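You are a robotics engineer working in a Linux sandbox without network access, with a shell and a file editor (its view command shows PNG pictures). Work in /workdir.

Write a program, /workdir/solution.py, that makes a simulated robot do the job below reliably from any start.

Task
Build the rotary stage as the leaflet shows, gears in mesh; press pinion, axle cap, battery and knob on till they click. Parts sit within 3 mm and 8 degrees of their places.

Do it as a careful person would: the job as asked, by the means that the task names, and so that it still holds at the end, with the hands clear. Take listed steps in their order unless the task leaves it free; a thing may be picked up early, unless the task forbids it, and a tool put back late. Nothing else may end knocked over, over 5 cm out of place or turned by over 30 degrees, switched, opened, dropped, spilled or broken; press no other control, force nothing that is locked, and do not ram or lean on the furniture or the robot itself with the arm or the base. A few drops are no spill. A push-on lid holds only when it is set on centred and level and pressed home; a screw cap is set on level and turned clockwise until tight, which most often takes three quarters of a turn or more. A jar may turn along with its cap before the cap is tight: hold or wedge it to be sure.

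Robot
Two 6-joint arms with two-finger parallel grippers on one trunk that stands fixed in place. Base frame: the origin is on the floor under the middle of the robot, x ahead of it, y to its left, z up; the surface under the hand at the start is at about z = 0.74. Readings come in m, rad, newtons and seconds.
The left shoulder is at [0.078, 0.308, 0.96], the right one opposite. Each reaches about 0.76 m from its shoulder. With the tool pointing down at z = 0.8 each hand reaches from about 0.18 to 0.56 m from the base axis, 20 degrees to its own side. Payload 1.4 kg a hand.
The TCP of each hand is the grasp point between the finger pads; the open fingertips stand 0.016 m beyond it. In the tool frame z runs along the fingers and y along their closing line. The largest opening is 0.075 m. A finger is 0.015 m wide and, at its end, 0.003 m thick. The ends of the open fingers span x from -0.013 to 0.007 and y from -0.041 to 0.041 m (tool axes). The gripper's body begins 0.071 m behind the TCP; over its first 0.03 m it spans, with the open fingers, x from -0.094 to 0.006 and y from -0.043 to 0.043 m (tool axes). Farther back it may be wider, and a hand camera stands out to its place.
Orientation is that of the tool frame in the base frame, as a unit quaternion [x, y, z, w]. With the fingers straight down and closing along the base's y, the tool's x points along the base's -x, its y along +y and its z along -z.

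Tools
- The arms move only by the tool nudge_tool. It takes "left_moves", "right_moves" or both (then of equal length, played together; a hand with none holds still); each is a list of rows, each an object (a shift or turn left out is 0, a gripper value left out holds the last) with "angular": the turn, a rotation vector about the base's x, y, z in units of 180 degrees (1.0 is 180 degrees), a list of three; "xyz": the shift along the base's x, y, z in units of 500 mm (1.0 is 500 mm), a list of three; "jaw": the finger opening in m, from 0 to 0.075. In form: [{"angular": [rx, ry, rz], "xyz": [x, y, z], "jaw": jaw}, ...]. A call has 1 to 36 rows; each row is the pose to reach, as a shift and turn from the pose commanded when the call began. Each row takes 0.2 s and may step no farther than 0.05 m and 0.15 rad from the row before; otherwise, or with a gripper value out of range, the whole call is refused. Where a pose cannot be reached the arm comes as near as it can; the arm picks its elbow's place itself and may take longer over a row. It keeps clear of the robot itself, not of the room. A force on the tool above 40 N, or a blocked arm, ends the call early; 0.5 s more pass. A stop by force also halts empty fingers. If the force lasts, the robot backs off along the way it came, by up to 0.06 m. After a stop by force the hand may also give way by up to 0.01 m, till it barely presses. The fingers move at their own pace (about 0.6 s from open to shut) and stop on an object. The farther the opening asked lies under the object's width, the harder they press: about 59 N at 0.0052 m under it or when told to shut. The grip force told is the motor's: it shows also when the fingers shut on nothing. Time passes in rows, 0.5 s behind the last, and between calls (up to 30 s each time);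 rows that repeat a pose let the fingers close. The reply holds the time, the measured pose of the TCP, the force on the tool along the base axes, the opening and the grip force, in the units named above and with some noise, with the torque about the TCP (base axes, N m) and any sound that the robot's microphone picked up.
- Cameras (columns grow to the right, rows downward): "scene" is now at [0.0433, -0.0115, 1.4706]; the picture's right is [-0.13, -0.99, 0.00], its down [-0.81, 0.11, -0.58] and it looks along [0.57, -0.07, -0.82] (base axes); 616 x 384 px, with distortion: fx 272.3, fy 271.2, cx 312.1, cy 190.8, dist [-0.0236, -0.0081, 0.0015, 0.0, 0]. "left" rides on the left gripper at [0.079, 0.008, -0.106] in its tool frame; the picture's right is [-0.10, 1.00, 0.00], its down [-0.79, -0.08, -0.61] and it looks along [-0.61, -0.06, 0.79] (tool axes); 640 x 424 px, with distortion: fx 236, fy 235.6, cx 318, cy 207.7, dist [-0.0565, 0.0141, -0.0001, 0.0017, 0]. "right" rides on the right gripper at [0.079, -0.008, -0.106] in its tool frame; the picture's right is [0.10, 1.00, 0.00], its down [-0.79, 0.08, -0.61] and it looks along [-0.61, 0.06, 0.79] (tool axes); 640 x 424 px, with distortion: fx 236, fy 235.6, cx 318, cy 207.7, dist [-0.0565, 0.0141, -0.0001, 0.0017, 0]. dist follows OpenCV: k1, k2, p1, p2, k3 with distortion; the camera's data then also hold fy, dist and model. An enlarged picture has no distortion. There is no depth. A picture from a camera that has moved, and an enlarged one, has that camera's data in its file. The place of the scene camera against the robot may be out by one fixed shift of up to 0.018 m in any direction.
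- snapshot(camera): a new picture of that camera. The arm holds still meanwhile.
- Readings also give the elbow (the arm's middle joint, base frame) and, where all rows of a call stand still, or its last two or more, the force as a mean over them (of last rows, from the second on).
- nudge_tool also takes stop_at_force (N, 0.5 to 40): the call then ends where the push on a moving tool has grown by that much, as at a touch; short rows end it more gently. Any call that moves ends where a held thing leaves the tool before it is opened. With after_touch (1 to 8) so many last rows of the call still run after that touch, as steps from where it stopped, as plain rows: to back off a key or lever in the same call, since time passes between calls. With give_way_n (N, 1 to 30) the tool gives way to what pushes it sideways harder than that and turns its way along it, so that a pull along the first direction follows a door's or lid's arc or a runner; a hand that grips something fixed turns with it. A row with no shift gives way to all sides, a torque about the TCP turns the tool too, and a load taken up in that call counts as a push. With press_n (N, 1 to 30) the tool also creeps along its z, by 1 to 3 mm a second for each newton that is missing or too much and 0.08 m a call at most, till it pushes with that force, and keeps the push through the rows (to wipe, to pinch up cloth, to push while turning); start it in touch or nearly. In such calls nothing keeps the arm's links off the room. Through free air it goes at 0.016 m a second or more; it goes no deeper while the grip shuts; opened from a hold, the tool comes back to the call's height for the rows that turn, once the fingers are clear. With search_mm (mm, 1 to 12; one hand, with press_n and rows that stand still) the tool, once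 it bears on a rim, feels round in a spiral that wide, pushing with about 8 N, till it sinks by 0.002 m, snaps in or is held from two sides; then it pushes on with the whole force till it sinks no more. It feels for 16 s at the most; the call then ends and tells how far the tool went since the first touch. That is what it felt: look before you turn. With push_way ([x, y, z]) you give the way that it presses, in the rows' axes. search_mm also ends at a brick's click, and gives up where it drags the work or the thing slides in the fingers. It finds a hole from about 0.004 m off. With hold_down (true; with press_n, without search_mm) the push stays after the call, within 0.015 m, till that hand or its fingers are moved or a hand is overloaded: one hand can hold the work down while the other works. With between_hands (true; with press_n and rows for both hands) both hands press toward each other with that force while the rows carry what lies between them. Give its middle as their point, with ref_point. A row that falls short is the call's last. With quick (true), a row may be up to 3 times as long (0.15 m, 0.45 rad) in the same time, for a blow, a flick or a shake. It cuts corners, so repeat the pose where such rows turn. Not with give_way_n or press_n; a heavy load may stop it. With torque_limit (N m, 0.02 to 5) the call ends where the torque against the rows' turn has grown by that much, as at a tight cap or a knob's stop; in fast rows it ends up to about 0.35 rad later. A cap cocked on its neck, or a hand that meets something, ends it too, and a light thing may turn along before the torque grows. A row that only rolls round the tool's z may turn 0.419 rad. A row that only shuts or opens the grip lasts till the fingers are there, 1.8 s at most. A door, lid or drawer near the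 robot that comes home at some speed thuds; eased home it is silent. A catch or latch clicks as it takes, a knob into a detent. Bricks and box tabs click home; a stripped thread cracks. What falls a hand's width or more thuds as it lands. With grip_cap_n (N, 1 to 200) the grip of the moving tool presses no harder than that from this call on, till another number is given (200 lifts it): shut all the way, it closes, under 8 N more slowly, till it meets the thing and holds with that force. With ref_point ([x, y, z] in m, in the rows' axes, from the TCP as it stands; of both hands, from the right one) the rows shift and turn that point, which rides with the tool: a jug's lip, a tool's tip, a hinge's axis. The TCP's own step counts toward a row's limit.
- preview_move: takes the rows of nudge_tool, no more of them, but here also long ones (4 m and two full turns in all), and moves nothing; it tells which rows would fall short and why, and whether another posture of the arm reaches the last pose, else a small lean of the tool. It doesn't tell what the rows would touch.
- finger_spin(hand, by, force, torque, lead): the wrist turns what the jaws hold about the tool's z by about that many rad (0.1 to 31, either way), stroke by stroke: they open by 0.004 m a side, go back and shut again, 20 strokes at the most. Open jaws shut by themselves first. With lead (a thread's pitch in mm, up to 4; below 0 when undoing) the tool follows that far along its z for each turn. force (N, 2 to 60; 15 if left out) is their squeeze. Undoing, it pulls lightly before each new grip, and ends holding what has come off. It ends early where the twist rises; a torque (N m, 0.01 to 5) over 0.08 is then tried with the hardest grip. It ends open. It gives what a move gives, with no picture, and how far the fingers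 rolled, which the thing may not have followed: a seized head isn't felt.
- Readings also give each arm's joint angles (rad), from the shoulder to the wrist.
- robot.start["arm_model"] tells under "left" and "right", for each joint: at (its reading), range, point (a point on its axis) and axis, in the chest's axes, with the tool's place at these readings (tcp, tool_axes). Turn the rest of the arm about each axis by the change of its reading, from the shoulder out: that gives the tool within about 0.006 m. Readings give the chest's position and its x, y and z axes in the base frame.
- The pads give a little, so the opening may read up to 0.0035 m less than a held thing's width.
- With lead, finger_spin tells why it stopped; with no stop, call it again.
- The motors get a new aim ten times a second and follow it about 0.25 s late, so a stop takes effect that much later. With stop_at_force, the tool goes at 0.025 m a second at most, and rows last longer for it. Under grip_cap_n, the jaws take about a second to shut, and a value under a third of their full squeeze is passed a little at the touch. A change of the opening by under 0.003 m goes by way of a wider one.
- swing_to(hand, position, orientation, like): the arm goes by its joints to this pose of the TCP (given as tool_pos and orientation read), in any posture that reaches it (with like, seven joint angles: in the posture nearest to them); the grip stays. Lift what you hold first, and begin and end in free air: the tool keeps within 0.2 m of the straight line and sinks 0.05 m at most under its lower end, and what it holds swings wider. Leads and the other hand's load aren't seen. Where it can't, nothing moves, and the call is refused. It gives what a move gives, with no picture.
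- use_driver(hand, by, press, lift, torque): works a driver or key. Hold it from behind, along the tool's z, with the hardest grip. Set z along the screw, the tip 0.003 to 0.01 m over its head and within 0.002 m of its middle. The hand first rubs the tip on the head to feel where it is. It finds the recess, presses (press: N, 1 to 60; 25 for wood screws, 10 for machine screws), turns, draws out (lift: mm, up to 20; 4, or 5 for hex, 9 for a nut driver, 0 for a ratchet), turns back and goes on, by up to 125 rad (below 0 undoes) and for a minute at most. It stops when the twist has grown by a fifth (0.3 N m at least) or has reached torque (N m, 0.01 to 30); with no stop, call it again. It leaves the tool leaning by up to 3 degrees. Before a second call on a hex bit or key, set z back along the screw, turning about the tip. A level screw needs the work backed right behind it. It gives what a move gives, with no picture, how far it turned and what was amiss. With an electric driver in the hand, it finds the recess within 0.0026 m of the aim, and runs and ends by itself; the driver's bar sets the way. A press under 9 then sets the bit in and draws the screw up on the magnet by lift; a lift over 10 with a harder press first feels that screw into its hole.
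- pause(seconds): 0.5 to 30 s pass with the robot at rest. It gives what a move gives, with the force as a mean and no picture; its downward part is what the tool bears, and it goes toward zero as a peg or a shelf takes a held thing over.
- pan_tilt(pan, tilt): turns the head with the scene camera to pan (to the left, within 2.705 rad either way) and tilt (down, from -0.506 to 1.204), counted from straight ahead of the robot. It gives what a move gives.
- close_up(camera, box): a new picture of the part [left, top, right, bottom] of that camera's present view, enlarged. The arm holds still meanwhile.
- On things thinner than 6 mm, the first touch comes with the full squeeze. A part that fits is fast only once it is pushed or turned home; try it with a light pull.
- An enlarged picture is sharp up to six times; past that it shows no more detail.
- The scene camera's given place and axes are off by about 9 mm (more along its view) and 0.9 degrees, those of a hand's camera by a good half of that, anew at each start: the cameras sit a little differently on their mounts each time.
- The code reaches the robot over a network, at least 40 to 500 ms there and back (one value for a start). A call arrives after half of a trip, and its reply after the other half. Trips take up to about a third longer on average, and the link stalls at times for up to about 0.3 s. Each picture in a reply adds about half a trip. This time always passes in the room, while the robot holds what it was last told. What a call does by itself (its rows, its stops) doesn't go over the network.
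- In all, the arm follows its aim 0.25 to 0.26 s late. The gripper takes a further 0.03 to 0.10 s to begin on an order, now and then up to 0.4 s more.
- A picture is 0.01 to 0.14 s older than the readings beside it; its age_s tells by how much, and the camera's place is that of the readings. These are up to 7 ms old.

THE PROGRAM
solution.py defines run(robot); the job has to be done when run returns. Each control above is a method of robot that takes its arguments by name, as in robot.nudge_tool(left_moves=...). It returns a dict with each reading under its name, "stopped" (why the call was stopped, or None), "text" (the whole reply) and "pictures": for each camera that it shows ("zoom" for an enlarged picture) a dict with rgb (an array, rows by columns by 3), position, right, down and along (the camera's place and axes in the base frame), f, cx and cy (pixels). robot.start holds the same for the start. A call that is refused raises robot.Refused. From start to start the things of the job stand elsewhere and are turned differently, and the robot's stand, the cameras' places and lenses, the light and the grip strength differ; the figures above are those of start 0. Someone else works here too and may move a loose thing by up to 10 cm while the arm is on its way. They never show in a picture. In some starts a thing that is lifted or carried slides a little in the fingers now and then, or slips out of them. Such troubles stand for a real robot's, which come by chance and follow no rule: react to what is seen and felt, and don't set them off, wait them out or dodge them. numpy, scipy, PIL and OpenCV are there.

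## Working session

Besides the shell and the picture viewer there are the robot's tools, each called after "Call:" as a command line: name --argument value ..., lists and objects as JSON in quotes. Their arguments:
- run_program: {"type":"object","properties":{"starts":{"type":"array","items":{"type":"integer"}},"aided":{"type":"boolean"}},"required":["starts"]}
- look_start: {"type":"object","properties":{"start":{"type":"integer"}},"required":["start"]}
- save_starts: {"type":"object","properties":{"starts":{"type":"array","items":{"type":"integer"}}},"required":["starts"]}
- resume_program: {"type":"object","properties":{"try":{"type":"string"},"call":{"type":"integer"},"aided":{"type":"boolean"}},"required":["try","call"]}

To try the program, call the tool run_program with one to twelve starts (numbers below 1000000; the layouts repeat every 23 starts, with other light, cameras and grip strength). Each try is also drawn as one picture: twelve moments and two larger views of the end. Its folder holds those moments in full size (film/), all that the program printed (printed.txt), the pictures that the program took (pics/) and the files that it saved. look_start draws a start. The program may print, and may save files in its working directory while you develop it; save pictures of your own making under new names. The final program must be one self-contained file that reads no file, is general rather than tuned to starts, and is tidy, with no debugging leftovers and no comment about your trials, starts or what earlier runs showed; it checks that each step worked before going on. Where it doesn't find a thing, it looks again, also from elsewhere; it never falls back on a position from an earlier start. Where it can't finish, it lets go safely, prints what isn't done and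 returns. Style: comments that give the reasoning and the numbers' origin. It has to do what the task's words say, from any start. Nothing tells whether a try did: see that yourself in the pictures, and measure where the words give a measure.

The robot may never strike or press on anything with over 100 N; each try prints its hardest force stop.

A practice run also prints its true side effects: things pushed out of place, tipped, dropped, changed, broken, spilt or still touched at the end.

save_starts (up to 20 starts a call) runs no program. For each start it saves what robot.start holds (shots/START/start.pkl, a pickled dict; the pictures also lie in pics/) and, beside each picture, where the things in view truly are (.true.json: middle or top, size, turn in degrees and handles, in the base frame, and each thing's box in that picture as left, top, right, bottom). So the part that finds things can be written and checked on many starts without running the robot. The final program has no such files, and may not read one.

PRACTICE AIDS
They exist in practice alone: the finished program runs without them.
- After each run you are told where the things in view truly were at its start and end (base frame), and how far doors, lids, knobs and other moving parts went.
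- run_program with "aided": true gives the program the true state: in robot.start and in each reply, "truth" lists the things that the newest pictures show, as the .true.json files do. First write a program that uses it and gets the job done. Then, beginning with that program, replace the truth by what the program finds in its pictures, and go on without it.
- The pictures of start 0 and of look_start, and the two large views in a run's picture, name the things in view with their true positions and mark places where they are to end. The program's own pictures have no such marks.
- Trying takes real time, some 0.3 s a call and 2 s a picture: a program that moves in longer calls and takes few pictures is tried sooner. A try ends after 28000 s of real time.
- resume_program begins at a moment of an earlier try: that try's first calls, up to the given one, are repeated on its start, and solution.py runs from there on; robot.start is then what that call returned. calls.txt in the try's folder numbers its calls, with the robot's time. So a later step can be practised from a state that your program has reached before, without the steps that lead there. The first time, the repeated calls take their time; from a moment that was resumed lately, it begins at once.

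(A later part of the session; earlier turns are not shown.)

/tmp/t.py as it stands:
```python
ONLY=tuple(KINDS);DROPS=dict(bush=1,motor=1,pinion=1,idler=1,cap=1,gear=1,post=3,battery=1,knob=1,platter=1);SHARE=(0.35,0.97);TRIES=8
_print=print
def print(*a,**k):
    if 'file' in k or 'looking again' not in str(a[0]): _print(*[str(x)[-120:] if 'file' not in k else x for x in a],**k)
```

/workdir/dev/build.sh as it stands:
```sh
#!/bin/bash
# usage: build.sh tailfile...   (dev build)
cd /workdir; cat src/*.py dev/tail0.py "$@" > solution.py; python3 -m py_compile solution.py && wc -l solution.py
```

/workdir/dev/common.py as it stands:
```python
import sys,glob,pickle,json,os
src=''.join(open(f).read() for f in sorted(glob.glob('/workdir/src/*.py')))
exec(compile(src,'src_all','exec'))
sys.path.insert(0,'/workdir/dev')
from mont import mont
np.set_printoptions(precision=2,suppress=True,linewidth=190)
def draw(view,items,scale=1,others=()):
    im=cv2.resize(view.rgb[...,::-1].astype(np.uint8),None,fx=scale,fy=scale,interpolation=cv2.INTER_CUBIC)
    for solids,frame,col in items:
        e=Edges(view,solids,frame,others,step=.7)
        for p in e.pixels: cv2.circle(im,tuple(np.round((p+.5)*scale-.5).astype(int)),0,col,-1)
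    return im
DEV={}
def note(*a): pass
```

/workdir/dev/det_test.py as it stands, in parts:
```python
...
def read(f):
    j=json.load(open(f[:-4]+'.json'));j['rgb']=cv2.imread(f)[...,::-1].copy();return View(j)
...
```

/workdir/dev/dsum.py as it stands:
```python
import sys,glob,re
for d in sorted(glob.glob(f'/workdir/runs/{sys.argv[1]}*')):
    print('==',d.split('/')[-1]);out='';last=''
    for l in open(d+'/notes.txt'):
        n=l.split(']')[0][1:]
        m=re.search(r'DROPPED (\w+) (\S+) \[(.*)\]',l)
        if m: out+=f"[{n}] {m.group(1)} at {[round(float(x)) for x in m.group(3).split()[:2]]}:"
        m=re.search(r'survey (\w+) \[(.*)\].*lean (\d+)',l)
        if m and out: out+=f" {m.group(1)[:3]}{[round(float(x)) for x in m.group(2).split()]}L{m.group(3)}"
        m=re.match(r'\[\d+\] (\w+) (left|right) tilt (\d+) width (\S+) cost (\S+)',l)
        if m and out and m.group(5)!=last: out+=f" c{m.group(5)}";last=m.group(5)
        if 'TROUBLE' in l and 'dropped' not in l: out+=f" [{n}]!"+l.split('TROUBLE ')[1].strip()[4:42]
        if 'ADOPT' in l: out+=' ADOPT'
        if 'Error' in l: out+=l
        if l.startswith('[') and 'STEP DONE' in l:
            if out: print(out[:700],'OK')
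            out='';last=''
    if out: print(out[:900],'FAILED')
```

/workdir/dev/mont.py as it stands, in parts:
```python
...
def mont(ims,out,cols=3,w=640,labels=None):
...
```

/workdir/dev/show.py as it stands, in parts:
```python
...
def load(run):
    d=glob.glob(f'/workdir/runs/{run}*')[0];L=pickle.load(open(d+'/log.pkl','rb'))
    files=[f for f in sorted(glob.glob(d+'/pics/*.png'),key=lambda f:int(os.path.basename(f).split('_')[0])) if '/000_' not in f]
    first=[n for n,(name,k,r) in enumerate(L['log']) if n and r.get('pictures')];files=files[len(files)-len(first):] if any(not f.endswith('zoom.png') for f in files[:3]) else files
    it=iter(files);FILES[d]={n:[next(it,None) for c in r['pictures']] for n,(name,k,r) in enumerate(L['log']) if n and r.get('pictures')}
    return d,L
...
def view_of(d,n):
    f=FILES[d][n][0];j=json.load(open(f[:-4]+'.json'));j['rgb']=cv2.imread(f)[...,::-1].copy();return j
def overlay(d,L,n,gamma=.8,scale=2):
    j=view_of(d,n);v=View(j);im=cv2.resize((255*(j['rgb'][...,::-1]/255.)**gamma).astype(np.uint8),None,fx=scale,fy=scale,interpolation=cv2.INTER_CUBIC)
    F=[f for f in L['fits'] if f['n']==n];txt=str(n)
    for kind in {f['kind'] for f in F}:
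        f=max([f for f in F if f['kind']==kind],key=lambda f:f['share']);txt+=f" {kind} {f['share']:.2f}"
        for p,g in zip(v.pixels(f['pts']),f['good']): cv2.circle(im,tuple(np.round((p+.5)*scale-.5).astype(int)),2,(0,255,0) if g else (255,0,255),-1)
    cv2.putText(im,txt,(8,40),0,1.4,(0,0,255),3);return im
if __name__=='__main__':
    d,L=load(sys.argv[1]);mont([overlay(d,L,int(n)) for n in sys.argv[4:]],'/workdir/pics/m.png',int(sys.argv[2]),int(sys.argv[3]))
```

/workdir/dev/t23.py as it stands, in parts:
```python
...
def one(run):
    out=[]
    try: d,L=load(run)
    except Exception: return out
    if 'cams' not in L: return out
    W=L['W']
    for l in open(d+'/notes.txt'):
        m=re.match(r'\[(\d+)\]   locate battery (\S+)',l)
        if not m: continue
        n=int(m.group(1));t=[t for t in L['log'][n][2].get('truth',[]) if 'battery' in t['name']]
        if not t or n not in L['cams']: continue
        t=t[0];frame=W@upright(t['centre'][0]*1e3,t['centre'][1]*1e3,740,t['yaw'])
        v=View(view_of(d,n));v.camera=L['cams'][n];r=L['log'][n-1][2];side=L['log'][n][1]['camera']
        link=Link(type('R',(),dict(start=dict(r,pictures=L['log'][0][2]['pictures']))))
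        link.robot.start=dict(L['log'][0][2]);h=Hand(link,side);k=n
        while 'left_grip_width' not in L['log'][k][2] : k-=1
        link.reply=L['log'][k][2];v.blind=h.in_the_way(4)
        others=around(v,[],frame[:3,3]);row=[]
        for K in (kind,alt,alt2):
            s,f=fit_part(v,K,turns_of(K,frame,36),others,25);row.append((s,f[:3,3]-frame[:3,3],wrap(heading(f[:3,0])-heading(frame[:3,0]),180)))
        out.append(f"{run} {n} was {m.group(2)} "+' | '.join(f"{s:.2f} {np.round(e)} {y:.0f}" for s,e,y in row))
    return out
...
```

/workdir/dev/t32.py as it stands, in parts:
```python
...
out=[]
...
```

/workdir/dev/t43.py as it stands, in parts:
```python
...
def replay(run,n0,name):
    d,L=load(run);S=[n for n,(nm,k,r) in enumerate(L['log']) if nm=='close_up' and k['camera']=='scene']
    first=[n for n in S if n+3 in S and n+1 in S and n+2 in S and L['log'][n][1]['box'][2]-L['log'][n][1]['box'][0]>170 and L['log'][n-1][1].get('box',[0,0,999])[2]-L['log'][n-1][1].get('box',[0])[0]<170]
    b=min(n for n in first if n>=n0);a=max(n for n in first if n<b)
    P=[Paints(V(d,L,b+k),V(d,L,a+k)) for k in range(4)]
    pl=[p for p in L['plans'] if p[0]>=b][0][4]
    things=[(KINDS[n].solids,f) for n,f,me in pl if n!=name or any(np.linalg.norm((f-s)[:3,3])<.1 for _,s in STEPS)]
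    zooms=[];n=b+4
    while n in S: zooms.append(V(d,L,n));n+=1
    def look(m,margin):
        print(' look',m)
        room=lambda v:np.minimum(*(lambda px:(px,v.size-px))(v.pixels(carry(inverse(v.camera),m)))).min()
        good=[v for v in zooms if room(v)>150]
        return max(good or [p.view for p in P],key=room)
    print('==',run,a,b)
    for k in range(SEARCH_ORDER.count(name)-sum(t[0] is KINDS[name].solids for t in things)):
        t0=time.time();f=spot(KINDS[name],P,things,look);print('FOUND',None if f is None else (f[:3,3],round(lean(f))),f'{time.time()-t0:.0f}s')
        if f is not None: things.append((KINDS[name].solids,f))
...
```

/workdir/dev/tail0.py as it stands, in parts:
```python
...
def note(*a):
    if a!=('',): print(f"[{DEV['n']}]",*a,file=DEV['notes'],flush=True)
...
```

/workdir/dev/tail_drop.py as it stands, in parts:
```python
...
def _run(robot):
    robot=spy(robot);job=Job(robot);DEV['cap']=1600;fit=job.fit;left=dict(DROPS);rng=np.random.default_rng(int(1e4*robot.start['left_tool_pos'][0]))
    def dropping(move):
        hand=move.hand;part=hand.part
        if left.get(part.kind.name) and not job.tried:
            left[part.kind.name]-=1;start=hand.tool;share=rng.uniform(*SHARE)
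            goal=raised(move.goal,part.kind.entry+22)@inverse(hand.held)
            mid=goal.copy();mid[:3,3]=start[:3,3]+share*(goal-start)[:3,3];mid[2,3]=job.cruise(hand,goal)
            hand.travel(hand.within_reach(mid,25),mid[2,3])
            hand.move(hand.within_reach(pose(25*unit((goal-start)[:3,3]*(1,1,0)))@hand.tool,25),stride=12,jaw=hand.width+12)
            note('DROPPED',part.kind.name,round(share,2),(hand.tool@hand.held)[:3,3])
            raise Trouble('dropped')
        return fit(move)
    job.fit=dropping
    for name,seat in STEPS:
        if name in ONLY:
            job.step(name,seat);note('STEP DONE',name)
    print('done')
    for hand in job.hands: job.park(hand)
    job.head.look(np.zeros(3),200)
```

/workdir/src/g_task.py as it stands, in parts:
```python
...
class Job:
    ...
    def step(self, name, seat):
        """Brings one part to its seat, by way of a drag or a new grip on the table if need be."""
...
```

```bash
cd /workdir; python3 - <<'EOF'
s=open('dev/tail_drop.py').read()
s=s.replace("""            job.step(name,seat);note('STEP DONE',name)""","""            try: job.step(name,seat);note('STEP DONE',name)
            except Trouble as t:
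                note('STEP FAILED',name);print('FAILED',name)
                if name in('bush','motor','pinion','idler'): break""")
open('dev/tail_drop.py','w').write(s)
s=open('dev/dsum.py').read()
s=s.replace("""    if out: print(out[:900],'FAILED')""","""        if l.startswith('[') and 'STEP FAILED' in l: print(out[:600],'FAILED');out='';last=''
    if out: print(out[:600],'CRASHED')""")
open('dev/dsum.py','w').write(s)
EOF
sed -i 's/TRIES=8/TRIES=9/' /tmp/t.py; dev/build.sh dev/tail_drop.py /tmp/t.py
```

```text
2165 solution.py
```

Call:
run_program --starts '[73,76,80,83]' --aided true

```text
start 73: the program ran to its end; ended at 2555 s after 1363 calls; force stops 0; side effects: tt post2 on the floor; picture: runs/037_start73/film.png
truly, at the start (base frame, m): roller post middle [0.471, 0.331, 0.764], turned -149.0 degrees; roller post middle [0.303, 0.234, 0.764], turned 120.0 degrees; roller post middle [0.358, 0.324, 0.764], turned -82.0 degrees; brass bush middle [0.429, 0.39, 0.752], turned 118.0 degrees; gear motor middle [0.309, -0.149, 0.756], turned 125.0 degrees; yellow idler gear middle [0.664, -0.264, 0.745], turned 156.0 degrees; blue drive gear middle [0.533, -0.286, 0.752], turned 112.0 degrees; stage platter middle [0.465, 0.177, 0.759], turned -77.0 degrees; red pinion middle [0.361, -0.316, 0.749], turned 176.0 degrees; axle cap middle [0.316, -0.033, 0.746], turned -15.0 degrees; stage battery middle [0.38, -0.373, 0.752], turned -163.0 degrees; speed knob middle [0.608, -0.164, 0.748], turned 45.0 degrees; platter rest middle [0.465, 0.177, 0.75], turned -87.0 degrees; stage base middle [0.468, -0.055, 0.767], turned -90.0 degrees
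truly, at the end (base frame, m): roller post middle [0.538, -0.061, 0.776], turned 121.0 degrees; roller post middle [0.472, 0.126, 0.75], turned 91.0 degrees; roller post middle [0.182, 0.358, 0.01], turned 24.0 degrees; brass bush middle [0.468, -0.055, 0.764], turned -45.0 degrees; gear motor middle [0.466, -0.117, 0.768], turned -90.0 degrees; yellow idler gear middle [0.496, -0.102, 0.781], turned 29.0 degrees; blue drive gear middle [0.468, -0.055, 0.788], turned -45.0 degrees; stage platter middle [0.466, 0.034, 0.77], turned -91.0 degrees; red pinion middle [0.466, -0.117, 0.785], turned -90.0 degrees; axle cap middle [0.495, -0.102, 0.792], turned 155.0 degrees; stage battery middle [0.394, -0.027, 0.764], turned -90.0 degrees; speed knob middle [0.389, -0.134, 0.767], turned -50.0 degrees; beech test block middle [0.363, -0.795, 0.757], turned -85.0 degrees; bouillon box middle [0.463, -0.795, 0.756], turned -96.0 degrees
FAILED post
FAILED post
FAILED platter
done

start 76: the program ran to its end; ended at 1481 s after 799 calls; force stops 0; side effects: none; picture: runs/037_start76/film.png
truly, at the start (base frame, m): roller post middle [0.293, 0.248, 0.764], turned 128.0 degrees; roller post middle [0.638, 0.023, 0.764], turned -168.0 degrees; roller post middle [0.404, 0.276, 0.764], turned 176.0 degrees; brass bush middle [0.404, 0.087, 0.752], turned 85.0 degrees; gear motor middle [0.331, -0.192, 0.756], turned 26.0 degrees; yellow idler gear middle [0.413, -0.454, 0.745], turned 61.0 degrees; blue drive gear middle [0.548, -0.252, 0.752], turned 170.0 degrees; stage platter middle [0.548, 0.175, 0.759], turned -84.0 degrees; red pinion middle [0.659, -0.339, 0.749], turned -67.0 degrees; axle cap middle [0.417, -0.373, 0.746], turned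 124.0 degrees; stage battery middle [0.418, -0.29, 0.752], turned 96.0 degrees; speed knob middle [0.528, -0.327, 0.748], turned -32.0 degrees; stage base middle [0.468, -0.055, 0.767], turned -90.0 degrees; platter rest middle [0.548, 0.175, 0.75], turned -94.0 degrees
truly, at the end (base frame, m): roller post middle [0.538, -0.061, 0.776], turned 28.0 degrees; roller post middle [0.444, 0.01, 0.776], turned 92.0 degrees; roller post middle [0.416, -0.102, 0.776], turned 102.0 degrees; brass bush middle [0.468, -0.055, 0.764], turned 63.0 degrees; gear motor middle [0.466, -0.118, 0.768], turned 91.0 degrees; yellow idler gear middle [0.496, -0.102, 0.781], turned 174.0 degrees; blue drive gear middle [0.468, -0.055, 0.788], turned 4.0 degrees; stage platter middle [0.467, -0.055, 0.799], turned -90.0 degrees; red pinion middle [0.466, -0.118, 0.785], turned -125.0 degrees; axle cap middle [0.495, -0.102, 0.792], turned -54.0 degrees; stage battery middle [0.394, -0.027, 0.764], turned -90.0 degrees; speed knob middle [0.389, -0.134, 0.767], turned -54.0 degrees; beech test block middle [0.363, -0.795, 0.757], turned -85.0 degrees; bouillon box middle [0.463, -0.795, 0.756], turned -96.0 degrees
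done

start 80: the program ran to its end; ended at 3641 s after 1452 calls; force stops 0; side effects: none; picture: runs/037_start80/film.png
truly, at the start (base frame, m): roller post middle [0.495, 0.443, 0.764], turned -73.0 degrees; roller post middle [0.439, 0.219, 0.764], turned 170.0 degrees; roller post middle [0.373, 0.38, 0.764], turned -164.0 degrees; brass bush middle [0.376, -0.061, 0.752], turned -83.0 degrees; gear motor middle [0.432, -0.128, 0.756], turned 42.0 degrees; yellow idler gear middle [0.438, -0.356, 0.745], turned -19.0 degrees; blue drive gear middle [0.66, -0.149, 0.752], turned -95.0 degrees; stage platter middle [0.586, 0.28, 0.759], turned -95.0 degrees; red pinion middle [0.374, -0.19, 0.749], turned -100.0 degrees; axle cap middle [0.563, -0.173, 0.746], turned -74.0 degrees; stage battery middle [0.638, -0.239, 0.752], turned 163.0 degrees; speed knob middle [0.381, -0.269, 0.748], turned -33.0 degrees; stage base middle [0.518, 0.045, 0.767], turned -90.0 degrees; beech test block middle [0.413, -0.695, 0.757], turned -85.0 degrees; platter rest middle [0.586, 0.28, 0.75], turned -105.0 degrees; bouillon box middle [0.513, -0.695, 0.756], turned -96.0 degrees
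truly, at the end (base frame, m): roller post middle [0.492, 0.109, 0.777], turned -12.0 degrees; roller post middle [0.588, 0.039, 0.776], turned -110.0 degrees; roller post middle [0.463, -0.002, 0.777], turned 96.0 degrees; brass bush middle [0.518, 0.045, 0.764], turned 150.0 degrees; gear motor middle [0.516, -0.017, 0.768], turned 91.0 degrees; yellow idler gear middle [0.546, -0.002, 0.781], turned -65.0 degrees; blue drive gear middle [0.518, 0.045, 0.788], turned -115.0 degrees; stage platter middle [0.556, 0.16, 0.769], turned -101.0 degrees; red pinion middle [0.516, -0.017, 0.785], turned 55.0 degrees; axle cap middle [0.545, -0.002, 0.792], turned 8.0 degrees; stage battery middle [0.484, -0.006, 0.781], turned -82.0 degrees; speed knob middle [0.439, -0.034, 0.767], turned -171.0 degrees; beech test block middle [0.413, -0.695, 0.757], turned -85.0 degrees; bouillon box middle [0.513, -0.695, 0.756], turned -96.0 degrees
truly, parts that move: brown carton left bottom flap turns from 90 (shut) to 0 (open) degrees: 0 at the start, 0 to 0 on the way, 0 at the end
FAILED battery
FAILED platter
done

start 83: the program ran to its end; ended at 3502 s after 1601 calls; force stops 0; side effects: tt battery on the floor; picture: runs/037_start83/film.png
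truly, at the start (base frame, m): roller post middle [0.322, 0.37, 0.764], turned -105.0 degrees; roller post middle [0.396, 0.504, 0.764], turned -53.0 degrees; roller post middle [0.293, 0.207, 0.764], turned 1.0 degrees; brass bush middle [0.603, 0.19, 0.752], turned 155.0 degrees; gear motor middle [0.358, -0.283, 0.756], turned -90.0 degrees; yellow idler gear middle [0.705, -0.251, 0.745], turned 30.0 degrees; blue drive gear middle [0.523, -0.093, 0.752], turned 145.0 degrees; stage platter middle [0.443, 0.359, 0.759], turned -95.0 degrees; red pinion middle [0.563, -0.214, 0.749], turned -8.0 degrees; axle cap middle [0.511, -0.218, 0.746], turned 46.0 degrees; stage battery middle [0.348, -0.144, 0.752], turned -175.0 degrees; speed knob middle [0.401, -0.043, 0.748], turned 91.0 degrees; stage base middle [0.468, 0.095, 0.767], turned -90.0 degrees; platter rest middle [0.443, 0.359, 0.75], turned -105.0 degrees
truly, at the end (base frame, m): roller post middle [0.538, 0.09, 0.776], turned 125.0 degrees; roller post middle [0.444, 0.161, 0.776], turned 81.0 degrees; roller post middle [0.416, 0.048, 0.776], turned 165.0 degrees; brass bush middle [0.468, 0.095, 0.764], turned 22.0 degrees; gear motor middle [0.466, 0.033, 0.768], turned -90.0 degrees; yellow idler gear middle [0.495, 0.048, 0.781], turned -35.0 degrees; blue drive gear middle [0.531, -0.09, 0.752], turned 67.0 degrees; stage platter middle [0.464, 0.236, 0.77], turned -89.0 degrees; red pinion middle [0.466, 0.033, 0.785], turned -18.0 degrees; axle cap middle [0.495, 0.048, 0.792], turned 143.0 degrees; stage battery middle [0.866, 0.072, 0.012], turned -174.0 degrees; speed knob middle [0.389, 0.016, 0.767], turned -46.0 degrees; stage base middle [0.468, 0.095, 0.767], turned -90.0 degrees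; platter rest middle [0.443, 0.359, 0.75], turned -105.0 degrees
truly, parts that move: brown carton left bottom flap turns from 90 (shut) to 0 (open) degrees: 0 at the start, 0 to 0 on the way, 0 at the end; brown carton left wall turns from 90 (shut) to 0 (open) degrees: 2 at the start, 2 to 2 on the way, 2 at the end
FAILED gear
FAILED battery
aise RuntimeError('call cap')
                                    ^^^^^^^^^^^^^^^^^^^^^^^^^^^^^^
RuntimeError: call cap
```

```bash
cd /workdir; python3 dev/dsum.py 037; python3 dev/summ.py 037 | grep 'END\|pop'
```

```text
== 037_start73
[42] bush at [-122, -10]: bus[-146, -9, -11]L21 c5.5 c4.5 OK
[99] motor at [69, -34]: mot[153, -8, -12]L0 c0.7 OK
[154] pinion at [157, -51]: pin[181, -63, -13]L0 c0.0 OK
[212] idler at [40, 19]: idl[116, 65, -6]L19 c0.4 OK
[267] cap at [46, 29]: cap[10, -15, 8]L90 c9.3 c8.5 cap[-68, -178, -4]L90 c4.5 cap[-130, -123, -4]L90 c1.9 [355]!right arm falls short of the cap c4.5 cap[-189, -179, -4]L90 c2.0 OK
[484] gear at [91, 25]: gea[131, 22, -8]L10 c0.0 OK
[541] post at [-81, 0]: pos[-144, -30, -3]L90 c1.2 OK
[601] post at [-197, -60]: pos[-257, -84, -2]L90 [615]!and can get at the post pos[-218, -68, 26]L90 c4.0 [629]!left camera doesn't show the post wher c5.0 [645]!left camera doesn't show the post wher pos[-258, -84, -2]L90 [659]!and can get at the post pos[-218, -84, -2]L90 [671]!and can get at the post pos[-258, -84, -2]L90 [683]!and can get at the post [694]!and can get at the post pos[-219, -68, 25]L89 c5.4 [709]!left camera doesn't show the post wher FAILED
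 [723]!and can get at the post pos[333, -232, -12]L0 c0.0 [738]!right camera doesn't show the post whe pos[-217, -51, 9]L18 c0.2 [754]!left camera doesn't show the post wher pos[-257, -83, -2]L90 [768]!and can get at the post [780]!and can get at the post [791]!and can get at the post [803]!and can get at the post [815]!and can get at the post [827]!and can get at the post FAILED
[850] battery at [36, -76]: bat[51, -162, -11]L0 pos[64, -165, -5]L46 [870]!and can get at the battery pos[52, -164, -6]L46 c4.1 OK
[942] knob at [94, 4]: pos[333, -231, -12]L0 kno[95, 19, 10]L90 c4.5 c0.5 OK
[1126] platter at [-11, 3]: [1157]!base is nowhere to be seen [1186]!base is nowhere to be seen [1215]!base is nowhere to be seen [1245]!base is nowhere to be seen [1273]!base is nowhere to be seen [1302]!base is nowhere to be seen [1332]!base is nowhere to be seen [1362]!base is nowhere to be seen FAILED
== 037_start76
[41] bush at [-70, -36]: bus[-90, -40, -1]L0 c0.6 OK
[97] motor at [67, -12]: mot[81, -35, -1]L0 c0.7 OK
[156] pinion at [138, 59]: pin[154, 76, -6]L25 c0.5 OK
[208] idler at [239, -15]: idl[258, 32, -12]L0 c0.1 OK
[260] cap at [147, -4]: cap[167, -16, -4]L90 c4.5 c0.6 OK
[319] gear at [-10, -4]: gea[5, -21, 19]L35 c0.2 OK
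[385] post at [-65, 16]: pos[-86, -2, -1]L0 c0.3 OK
[445] post at [-83, -27]: pos[-113, -27, -1]L90 c1.2 OK
[539] post at [31, -95]: pos[35, -129, -3]L90 c4.0 pos[33, -158, -3]L90 c1.4 OK
[625] battery at [-12, -72]: bat[26, -159, -11]L0 c0.0 OK
[674] knob at [151, -30]: kno[187, -73, -2]L90 c4.0 kno[-107, -185, -2]L90 c1.4 OK
[759] platter at [-95, 36]: pla[-98, 72, 9]L0 c1.1 OK
== 037_start80
[44] bush at [17, -21]: bus[-51, 4, 8]L90 c6.2 c6.3 bus[66, -170, -3]L90 c1.9 OK
[131] motor at [82, -19]: mot[222, -40, -12]L0 c0.5 OK
[184] pinion at [152, -75]: pin[174, -89, -12]L0 c0.3 OK
[241] idler at [106, 11]: idl[131, 5, -13]L0 c0.5 OK
[294] cap at [66, 31]: cap[90, 20, 16]L106 c10.5 c9.3 cap[-40, -176, -12]L0 c1.0 OK
[386] gear at [69, 47]: gea[89, 62, 0]L0 c0.9 OK
[441] post at [-55, 19]: pos[-74, 5, -1]L0 c0.6 OK
[503] post at [-158, -63]: pos[-179, -73, -13]L0 c0.0 OK
[563] post at [50, -52]: pos[22, -37, -25]L5 c6.2 c0.3 OK
[617] battery at [19, -45]: bat[70, -20, -22]L25 [635]!and can get at the battery [683]!battery is nowhere to be seen [730]!battery is nowhere to be seen [779]!battery is nowhere to be seen [826]!battery is nowhere to be seen [872]!battery is nowhere to be seen [919]!battery is nowhere to be seen [966]!battery is nowhere to be seen FAILED
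[988] knob at [185, -104]: kno[225, -55, -2]L90 c4.0 kno[81, -171, -2]L90 c2.8 c1.9 [1047]!fingers met something on their way to  c4.0 c1.4 OK
[1113] platter at [-29, 12]: bat[43, 5, -12]L0 [1148]!platter is nowhere to be seen [1195]!platter is nowhere to be seen [1240]!platter is nowhere to be seen bat[43, 5, -12]L0 [1274]!platter is nowhere to be seen [1321]!platter is nowhere to be seen [1367]!platter is nowhere to be seen bat[43, 5, -12]L0 [1401]!platter is nowhere to be seen [1449]!platter is nowhere to be seen FAILED
== 037_start83
[44] bush at [-58, 19]: bus[-65, 39, -1]L0 c0.6 OK
[96] motor at [137, -27]: mot[160, -35, -13]L0 c0.5 OK
 [143]!right camera doesn't show the pinion w pin[278, 175, -12]L0 c0.7 OK
[199] idler at [78, 49]: idl[115, 63, -8]L20 c1.5 c1.4 [224]!left arm falls short of the idler c1.5 c1.4 OK
[288] cap at [154, 36]: cap[185, 33, -3]L0 c1.8 c6.1 cap[135, -117, -4]L90 c1.9 OK
[376] gear at [37, 13]: gea[189, 62, -4]L0 c0.8 [395]!gear is not in the fingers as it shoul [416]!gear is not in the fingers as it shoul [435]!gear is not in the fingers as it shoul [454]!gear is not in the fingers as it shoul c1.0 [473]!gear is not in the fingers as it shoul c1.1 [493]!gear is not in the fingers as it shoul [512]!gear is not in the fingers as it shoul c1.2 [534]!gear is not in the fingers as it shoul FAILED
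[554] post at [-117, 27]: pos[-144, 20, -12]L0 c0.1 OK
[622] post at [-74, -19]: pos[-96, -7, -1]L0 c0.0 OK
[682] post at [12, -80]: pos[-10, -100, -3]L90 c4.0 pos[-60, -174, -3]L90 c1.4 OK
[773] battery at [40, -87]: bat[98, 276, -12]L0 [786]!and can get at the battery [796]!and can get at the battery [806]!and can get at the battery [816]!and can get at the battery [826]!and can get at the battery [833]!and can get at the battery [843]!and can get at the battery [853]!and can get at the battery FAILED
[879] knob at [58, -83]: kno[72, -47, 17]L180 c5.9 kno[144, -128, -2]L90 c4.0 c0.0 [938]!left camera doesn't show the knob wher c4.0 c3.3 [1076]!knob doesn't go into its seat kno[126, -121, -2]L90 c1.4 [1111]!fingers met something on their way to  kno[130, -110, -2]L90 c4.0 c3.3 OK
[1174] platter at [-104, -8]: [1231]!platter is nowhere to be seen [1286]!platter is nowhere to be seen [1340]!platter is nowhere to be seen [1393]!platter is nowhere to be seen [1446]!platter is nowhere to be seen [1499]!platter is nowhere to be seen [1556]!platter is nowhere to be seen    if DEV['n']>DEV.get('cap',800): raise RuntimeError('call cap')
RuntimeError: call cap
 CRASHED
   END ['yellow idler gear [0. 1. 0.] tilt 180 yaw 14', 'roller post [72. 94.  0.] tilt 0 yaw 0', 'roller post [-41. 122.   0.] tilt 0 yaw 0', 'stage platter [-89.  -2. -62.] tilt 21 yaw -1'] phases [-7, 14, 0] base moved 0
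   END ['yellow idler gear [0. 1. 0.] tilt 180 yaw 9'] phases [-6, 9, 4] base moved 0
   END ['brass bush [0. 0. 0.] tilt 180 yaw 0', 'blue drive gear [ 0.  0. -3.] tilt 3 yaw 5', 'roller post [ 2. -2. -1.] tilt 8 yaw 0', 'roller post [ 0. -3.  0.] tilt 10 yaw 0', 'stage battery [79. 40. -1.] tilt 30 yaw 8', 'stage platter [-115.   38.  -72.] tilt 20 yaw -11'] phases [-6, 10, 5] base moved 0
   END ['blue drive gear [185.  63. -36.] tilt 180 yaw 7', 'stage battery [  51.  472. -752.] tilt 0 yaw -84', 'stage platter [-141.   -4.  -67.] tilt 21 yaw 1'] phases [-7, 10, 7] base moved 0
```

```bash
cd /workdir/dev; python3 - <<'EOF'
from show import *
ims=[]
for run,n0 in (('037_start80',618),('037_start80',1114),('037_start83',1175),('037_start73',1127),('037_start73',602),('037_start83',377)):
    d,L=load(run)
    ns=[n for n in range(n0,n0+26) if L['log'][n][0]=='close_up' and L['log'][n][1]['camera']=='scene']
    n=ns[{602:3,377:4,1114:2,1175:2}.get(n0,0)]
    im=cv2.resize(view_of(d,n)['rgb'][...,::-1],None,fx=2,fy=2);cv2.putText(im,f'{run} {n}',(8,40),0,1.4,(0,0,255),3);ims.append(im)
mont(ims,'/workdir/pics/m.png',3,600)
EOF
for a in 80:111[4-9] 80:112[0-9] 83:11[78][0-9] 80:62[0-9]; do grep "^\[${a#*:}\]" ../runs/037_start${a%:*}/notes.txt | cut -c1-200 | head -5; done
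```

```text
[1122]    postures [(0.3, 2), (0.01, 2), (0.0, 3), (-0.01, 1), (0.23, 14)]
[1123]    postures [(-0.05, 3), (-0.02, 1), (-0.02, 2), (-0.02, 2), (0.15, 25), (0.14, 24)]
[1123]   not found: platter
[1124]    postures [(-0.03, 0), (0.27, 0), (0.23, 90), (0.27, 90), (0.25, 180), (0.07, 34), (0.27, 111)]
[1125]    postures [(0.21, 0), (0.12, 0), (0.16, 90), (0.38, 90), (0.12, 180), (0.17, 39), (0.28, 104)]
[1170]   locate platter 0.88 moved [-0.7  0.2 -0.1] yaw -4.9 lean 1
[1170]   miss [-1.4  0.5 -0.8] push 2.0
[1171]   gripped 33.4 57.8
[1174] DROPPED platter 0.52 [-104.4   -8.1   80.1]
[1174] TROUBLE dropped 
[626]    postures [(0.28, 0), (0.14, 0), (0.42, 90), (0.04, 90), (0.14, 180), (0.33, 6), (0.54, 121)]
[627]    postures [(0.1, 90), (0.15, 0), (0.43, 90), (0.06, 90), (0.19, 180), (0.22, 143), (0.2, 92)]
[628]    postures [(0.15, 90), (0.11, 0), (0.16, 90), (0.44, 90), (0.1, 180), (0.21, 73), (0.33, 85)]
[629]    postures [(0.53, 90), (0.52, 1), (0.44, 0), (0.33, 90), (0.16, 90), (0.2, 90), (0.49, 90), (0.47, 180), (0.42, 179), (0.52, 2), (0.32, 83)]
```

View /workdir/pics/m.png

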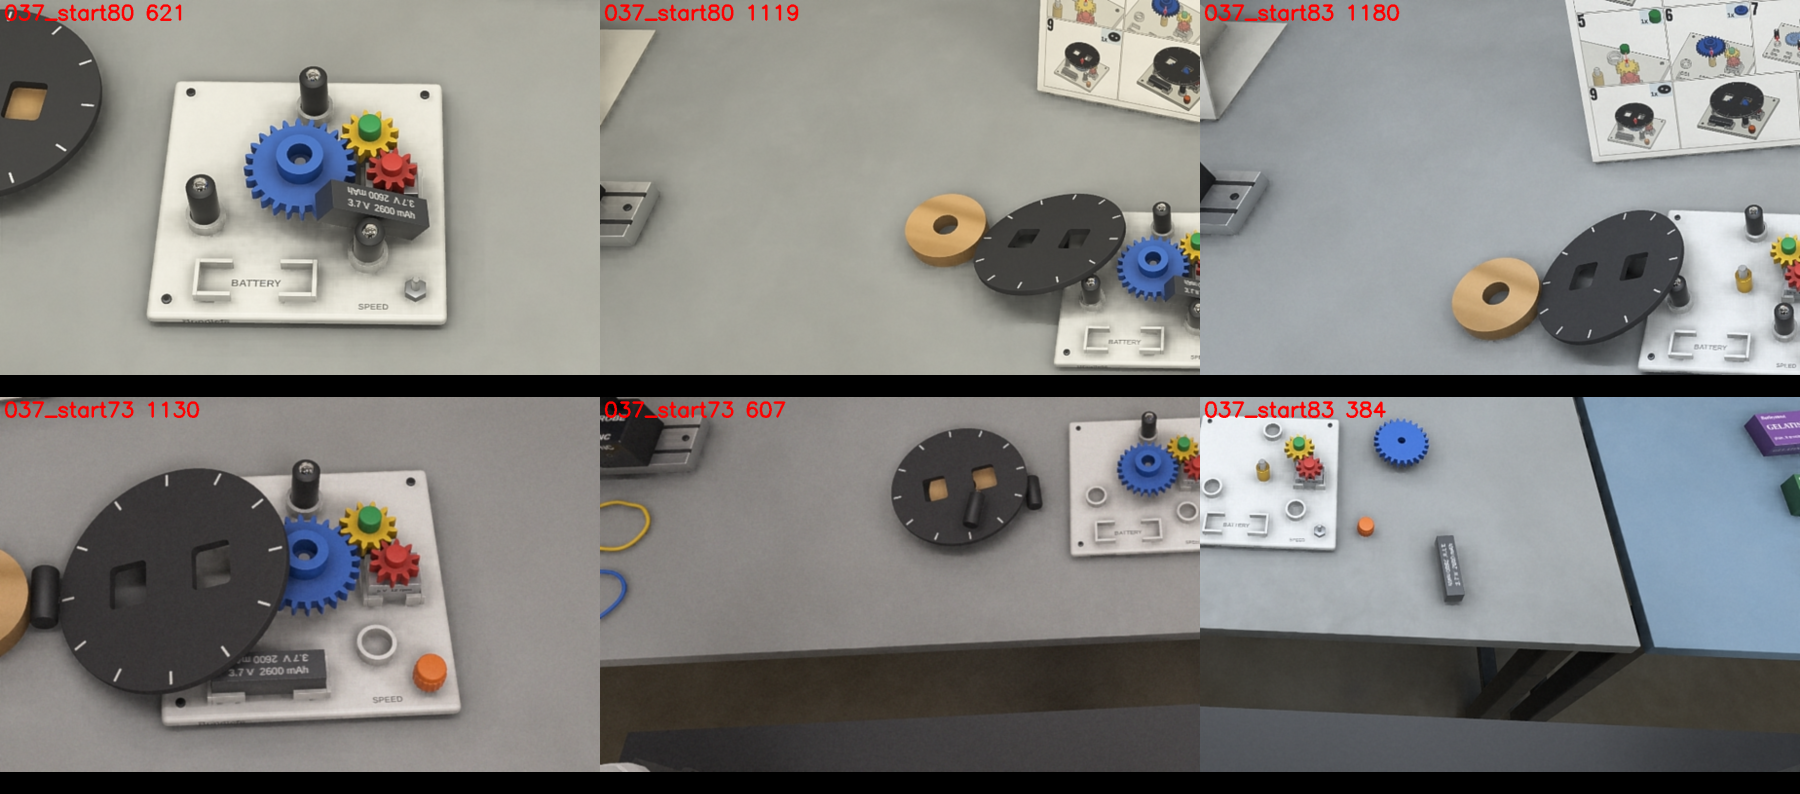

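```bash
cd /workdir/dev; sed -n '/^\[6[0-4][0-9]\]/p' ../runs/037_start73/notes.txt | cut -c1-215 | sed -n '3,26p'; python3 - <<'EOF'
from show import *
d,L=load('037_start73')
ns=[n for n in (624,625,626,627,628,629,643,645) if L['log'][n][0]=='close_up']
mont([overlay(d,L,n) for n in ns[-4:]],'/workdir/pics/m.png',2,640)
EOF
```

```text
[609]    postures [(1.02, 90), (0.92, 1), (0.99, 90), (0.88, 92), (0.88, 92), (0.68, 88), (0.68, 88)]
[610]    postures [(0.35, 0), (0.32, 0), (0.4, 0), (0.0, 90), (0.4, 90), (0.37, 61), (0.41, 70)]
[611]    postures [(0.08, 1), (0.05, 1), (0.29, 90), (0.39, 46), (0.27, 70)]
[612]    postures [(0.62, 0), (0.59, 0), (0.49, 90)]
[613]    postures [(0.64, 90), (-0.08, 0), (0.71, 90), (0.56, 69), (0.68, 91), (0.53, 94)]
[614]    postures [(0.41, 90), (-0.0, 0), (0.46, 90), (0.39, 76), (0.52, 76)]
[615]    postures [(0.72, 90), (0.0, 0), (0.66, 90), (0.54, 90), (0.57, 90)]
[615]   survey post [-257.   -83.5   -2. ] yaw 0 lean 90
[615] TROUBLE no hand can get at the post 
[621]    postures [(1.01, 90), (0.91, 1), (0.98, 90), (0.89, 93), (0.89, 93), (0.69, 87), (0.69, 87)]
[622]    postures [(0.06, 0), (0.03, 0), (0.3, 90), (0.4, 45), (0.33, 83)]
[623]    postures [(-0.27, 0), (-0.3, 0), (0.29, 0), (0.0, 90), (0.75, 90), (0.33, 9), (0.75, 91), (0.54, 90)]
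[624]    postures [(0.6, 0), (0.57, 0), (0.48, 90)]
[625]    postures [(0.59, 90), (-0.07, 0), (0.76, 90), (0.6, 104), (0.68, 95), (0.48, 70), (0.58, 74)]
[626]    postures [(0.54, 90), (-0.01, 0), (0.59, 90), (0.44, 90), (0.47, 86)]
[626]   survey post [-217.8  -68.4   26.2] yaw 82 lean 90
[626] post left tilt 0 width 20.0 cost 4.0 goal [-138.5 -154.3   -2. ] lean 90 angles [-19.   47.   68.4  66.7  -2.   12.1]
[629]    postures [(0.25, 90), (0.41, 0), (-0.03, 0), (0.0, 90), (0.21, 90), (0.35, 74)]
[629]   locate post 0.41 moved [  1.1  41.5 -18. ] yaw -0.0 lean 0
[629] TROUBLE the left camera doesn't show the post where it was 
[637]    postures [(1.01, 90), (0.9, 1), (0.98, 90), (0.87, 92), (0.87, 92), (0.68, 88), (0.68, 88)]
[638]    postures [(-0.02, 0), (-0.05, 0), (0.34, 90), (0.42, 40), (0.26, 85)]
[639]    postures [(-0.27, 0), (-0.3, 0), (0.35, 0), (0.0, 90), (0.76, 90), (0.31, 5), (0.74, 93), (0.5, 86)]
[640]    postures [(0.64, 0), (0.61, 0), (0.45, 90)]
```

```bash
cd /workdir && ls && ls src dev | head -100 && wc -l src/*.py && cat dev/final.sh dev/build.sh
```

```text
__pycache__
dev
pics
runs
shots
solution.py
src
src_012
src_023
src_028
src_032
start0
dev:
an6.py
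an6b.pkl
an6b.py
an6c.py
an6d.py
build.sh
bundle.py
calbase.py
calbase2.py
calfing.py
calfing2.py
calfing3.py
calfing4.py
calparts.py
calparts2.py
clean_034.py
cmd.py
common.py
det_test.py
dsum.py
e1.py
e2.py
e3.py
e4.py
e5.py
ed.py
far.py
final.sh
fric.py
kin.py
kin0.py
lag.pkl
lib0.py
loads.pkl
mkset.py
mont.py
plan_test.py
plot.py
show.py
stat_miss.py
summ.py
surveys.pkl
t1.py
t10.py
t11.py
t12.py
t13.py
t14.py
t15.py
t16.py
t17.py
t18.py
t19.py
t2.py
t20.py
t21.py
t22.py
t23.py
t3.py
t30.py
t31.py
t32.py
t33.py
t34.py
t35.py
t36.py
t37.py
t38.py
t4.py
t40.py
t41.py
t42.py
t43.py
t5.py
t6.py
t7.py
t8.py
t9.py
tail0.py
tail1.py
tail2.py
tail3.py
tail_drag.py
tail_drop.py
tail_exp.py
tail_stale.py
tri0.py

src:
a_geometry.py
b_models.py
c_vision.py
d_arm.py
e_plan.py
f_scene.py
g_task.py
   241 src/a_geometry.py
   183 src/b_models.py
   177 src/c_vision.py
   379 src/d_arm.py
   242 src/e_plan.py
   325 src/f_scene.py
   531 src/g_task.py
  2078 total
#!/bin/bash
cd /workdir; cat src/*.py | grep -v '#DBG$' > solution.py; python3 -m py_compile solution.py && wc -l solution.py; grep -n 'note(\|DEV\|spy' solution.py
#!/bin/bash
# usage: build.sh tailfile...   (dev build)
cd /workdir; cat src/*.py dev/tail0.py "$@" > solution.py; python3 -m py_compile solution.py && wc -l solution.py
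```

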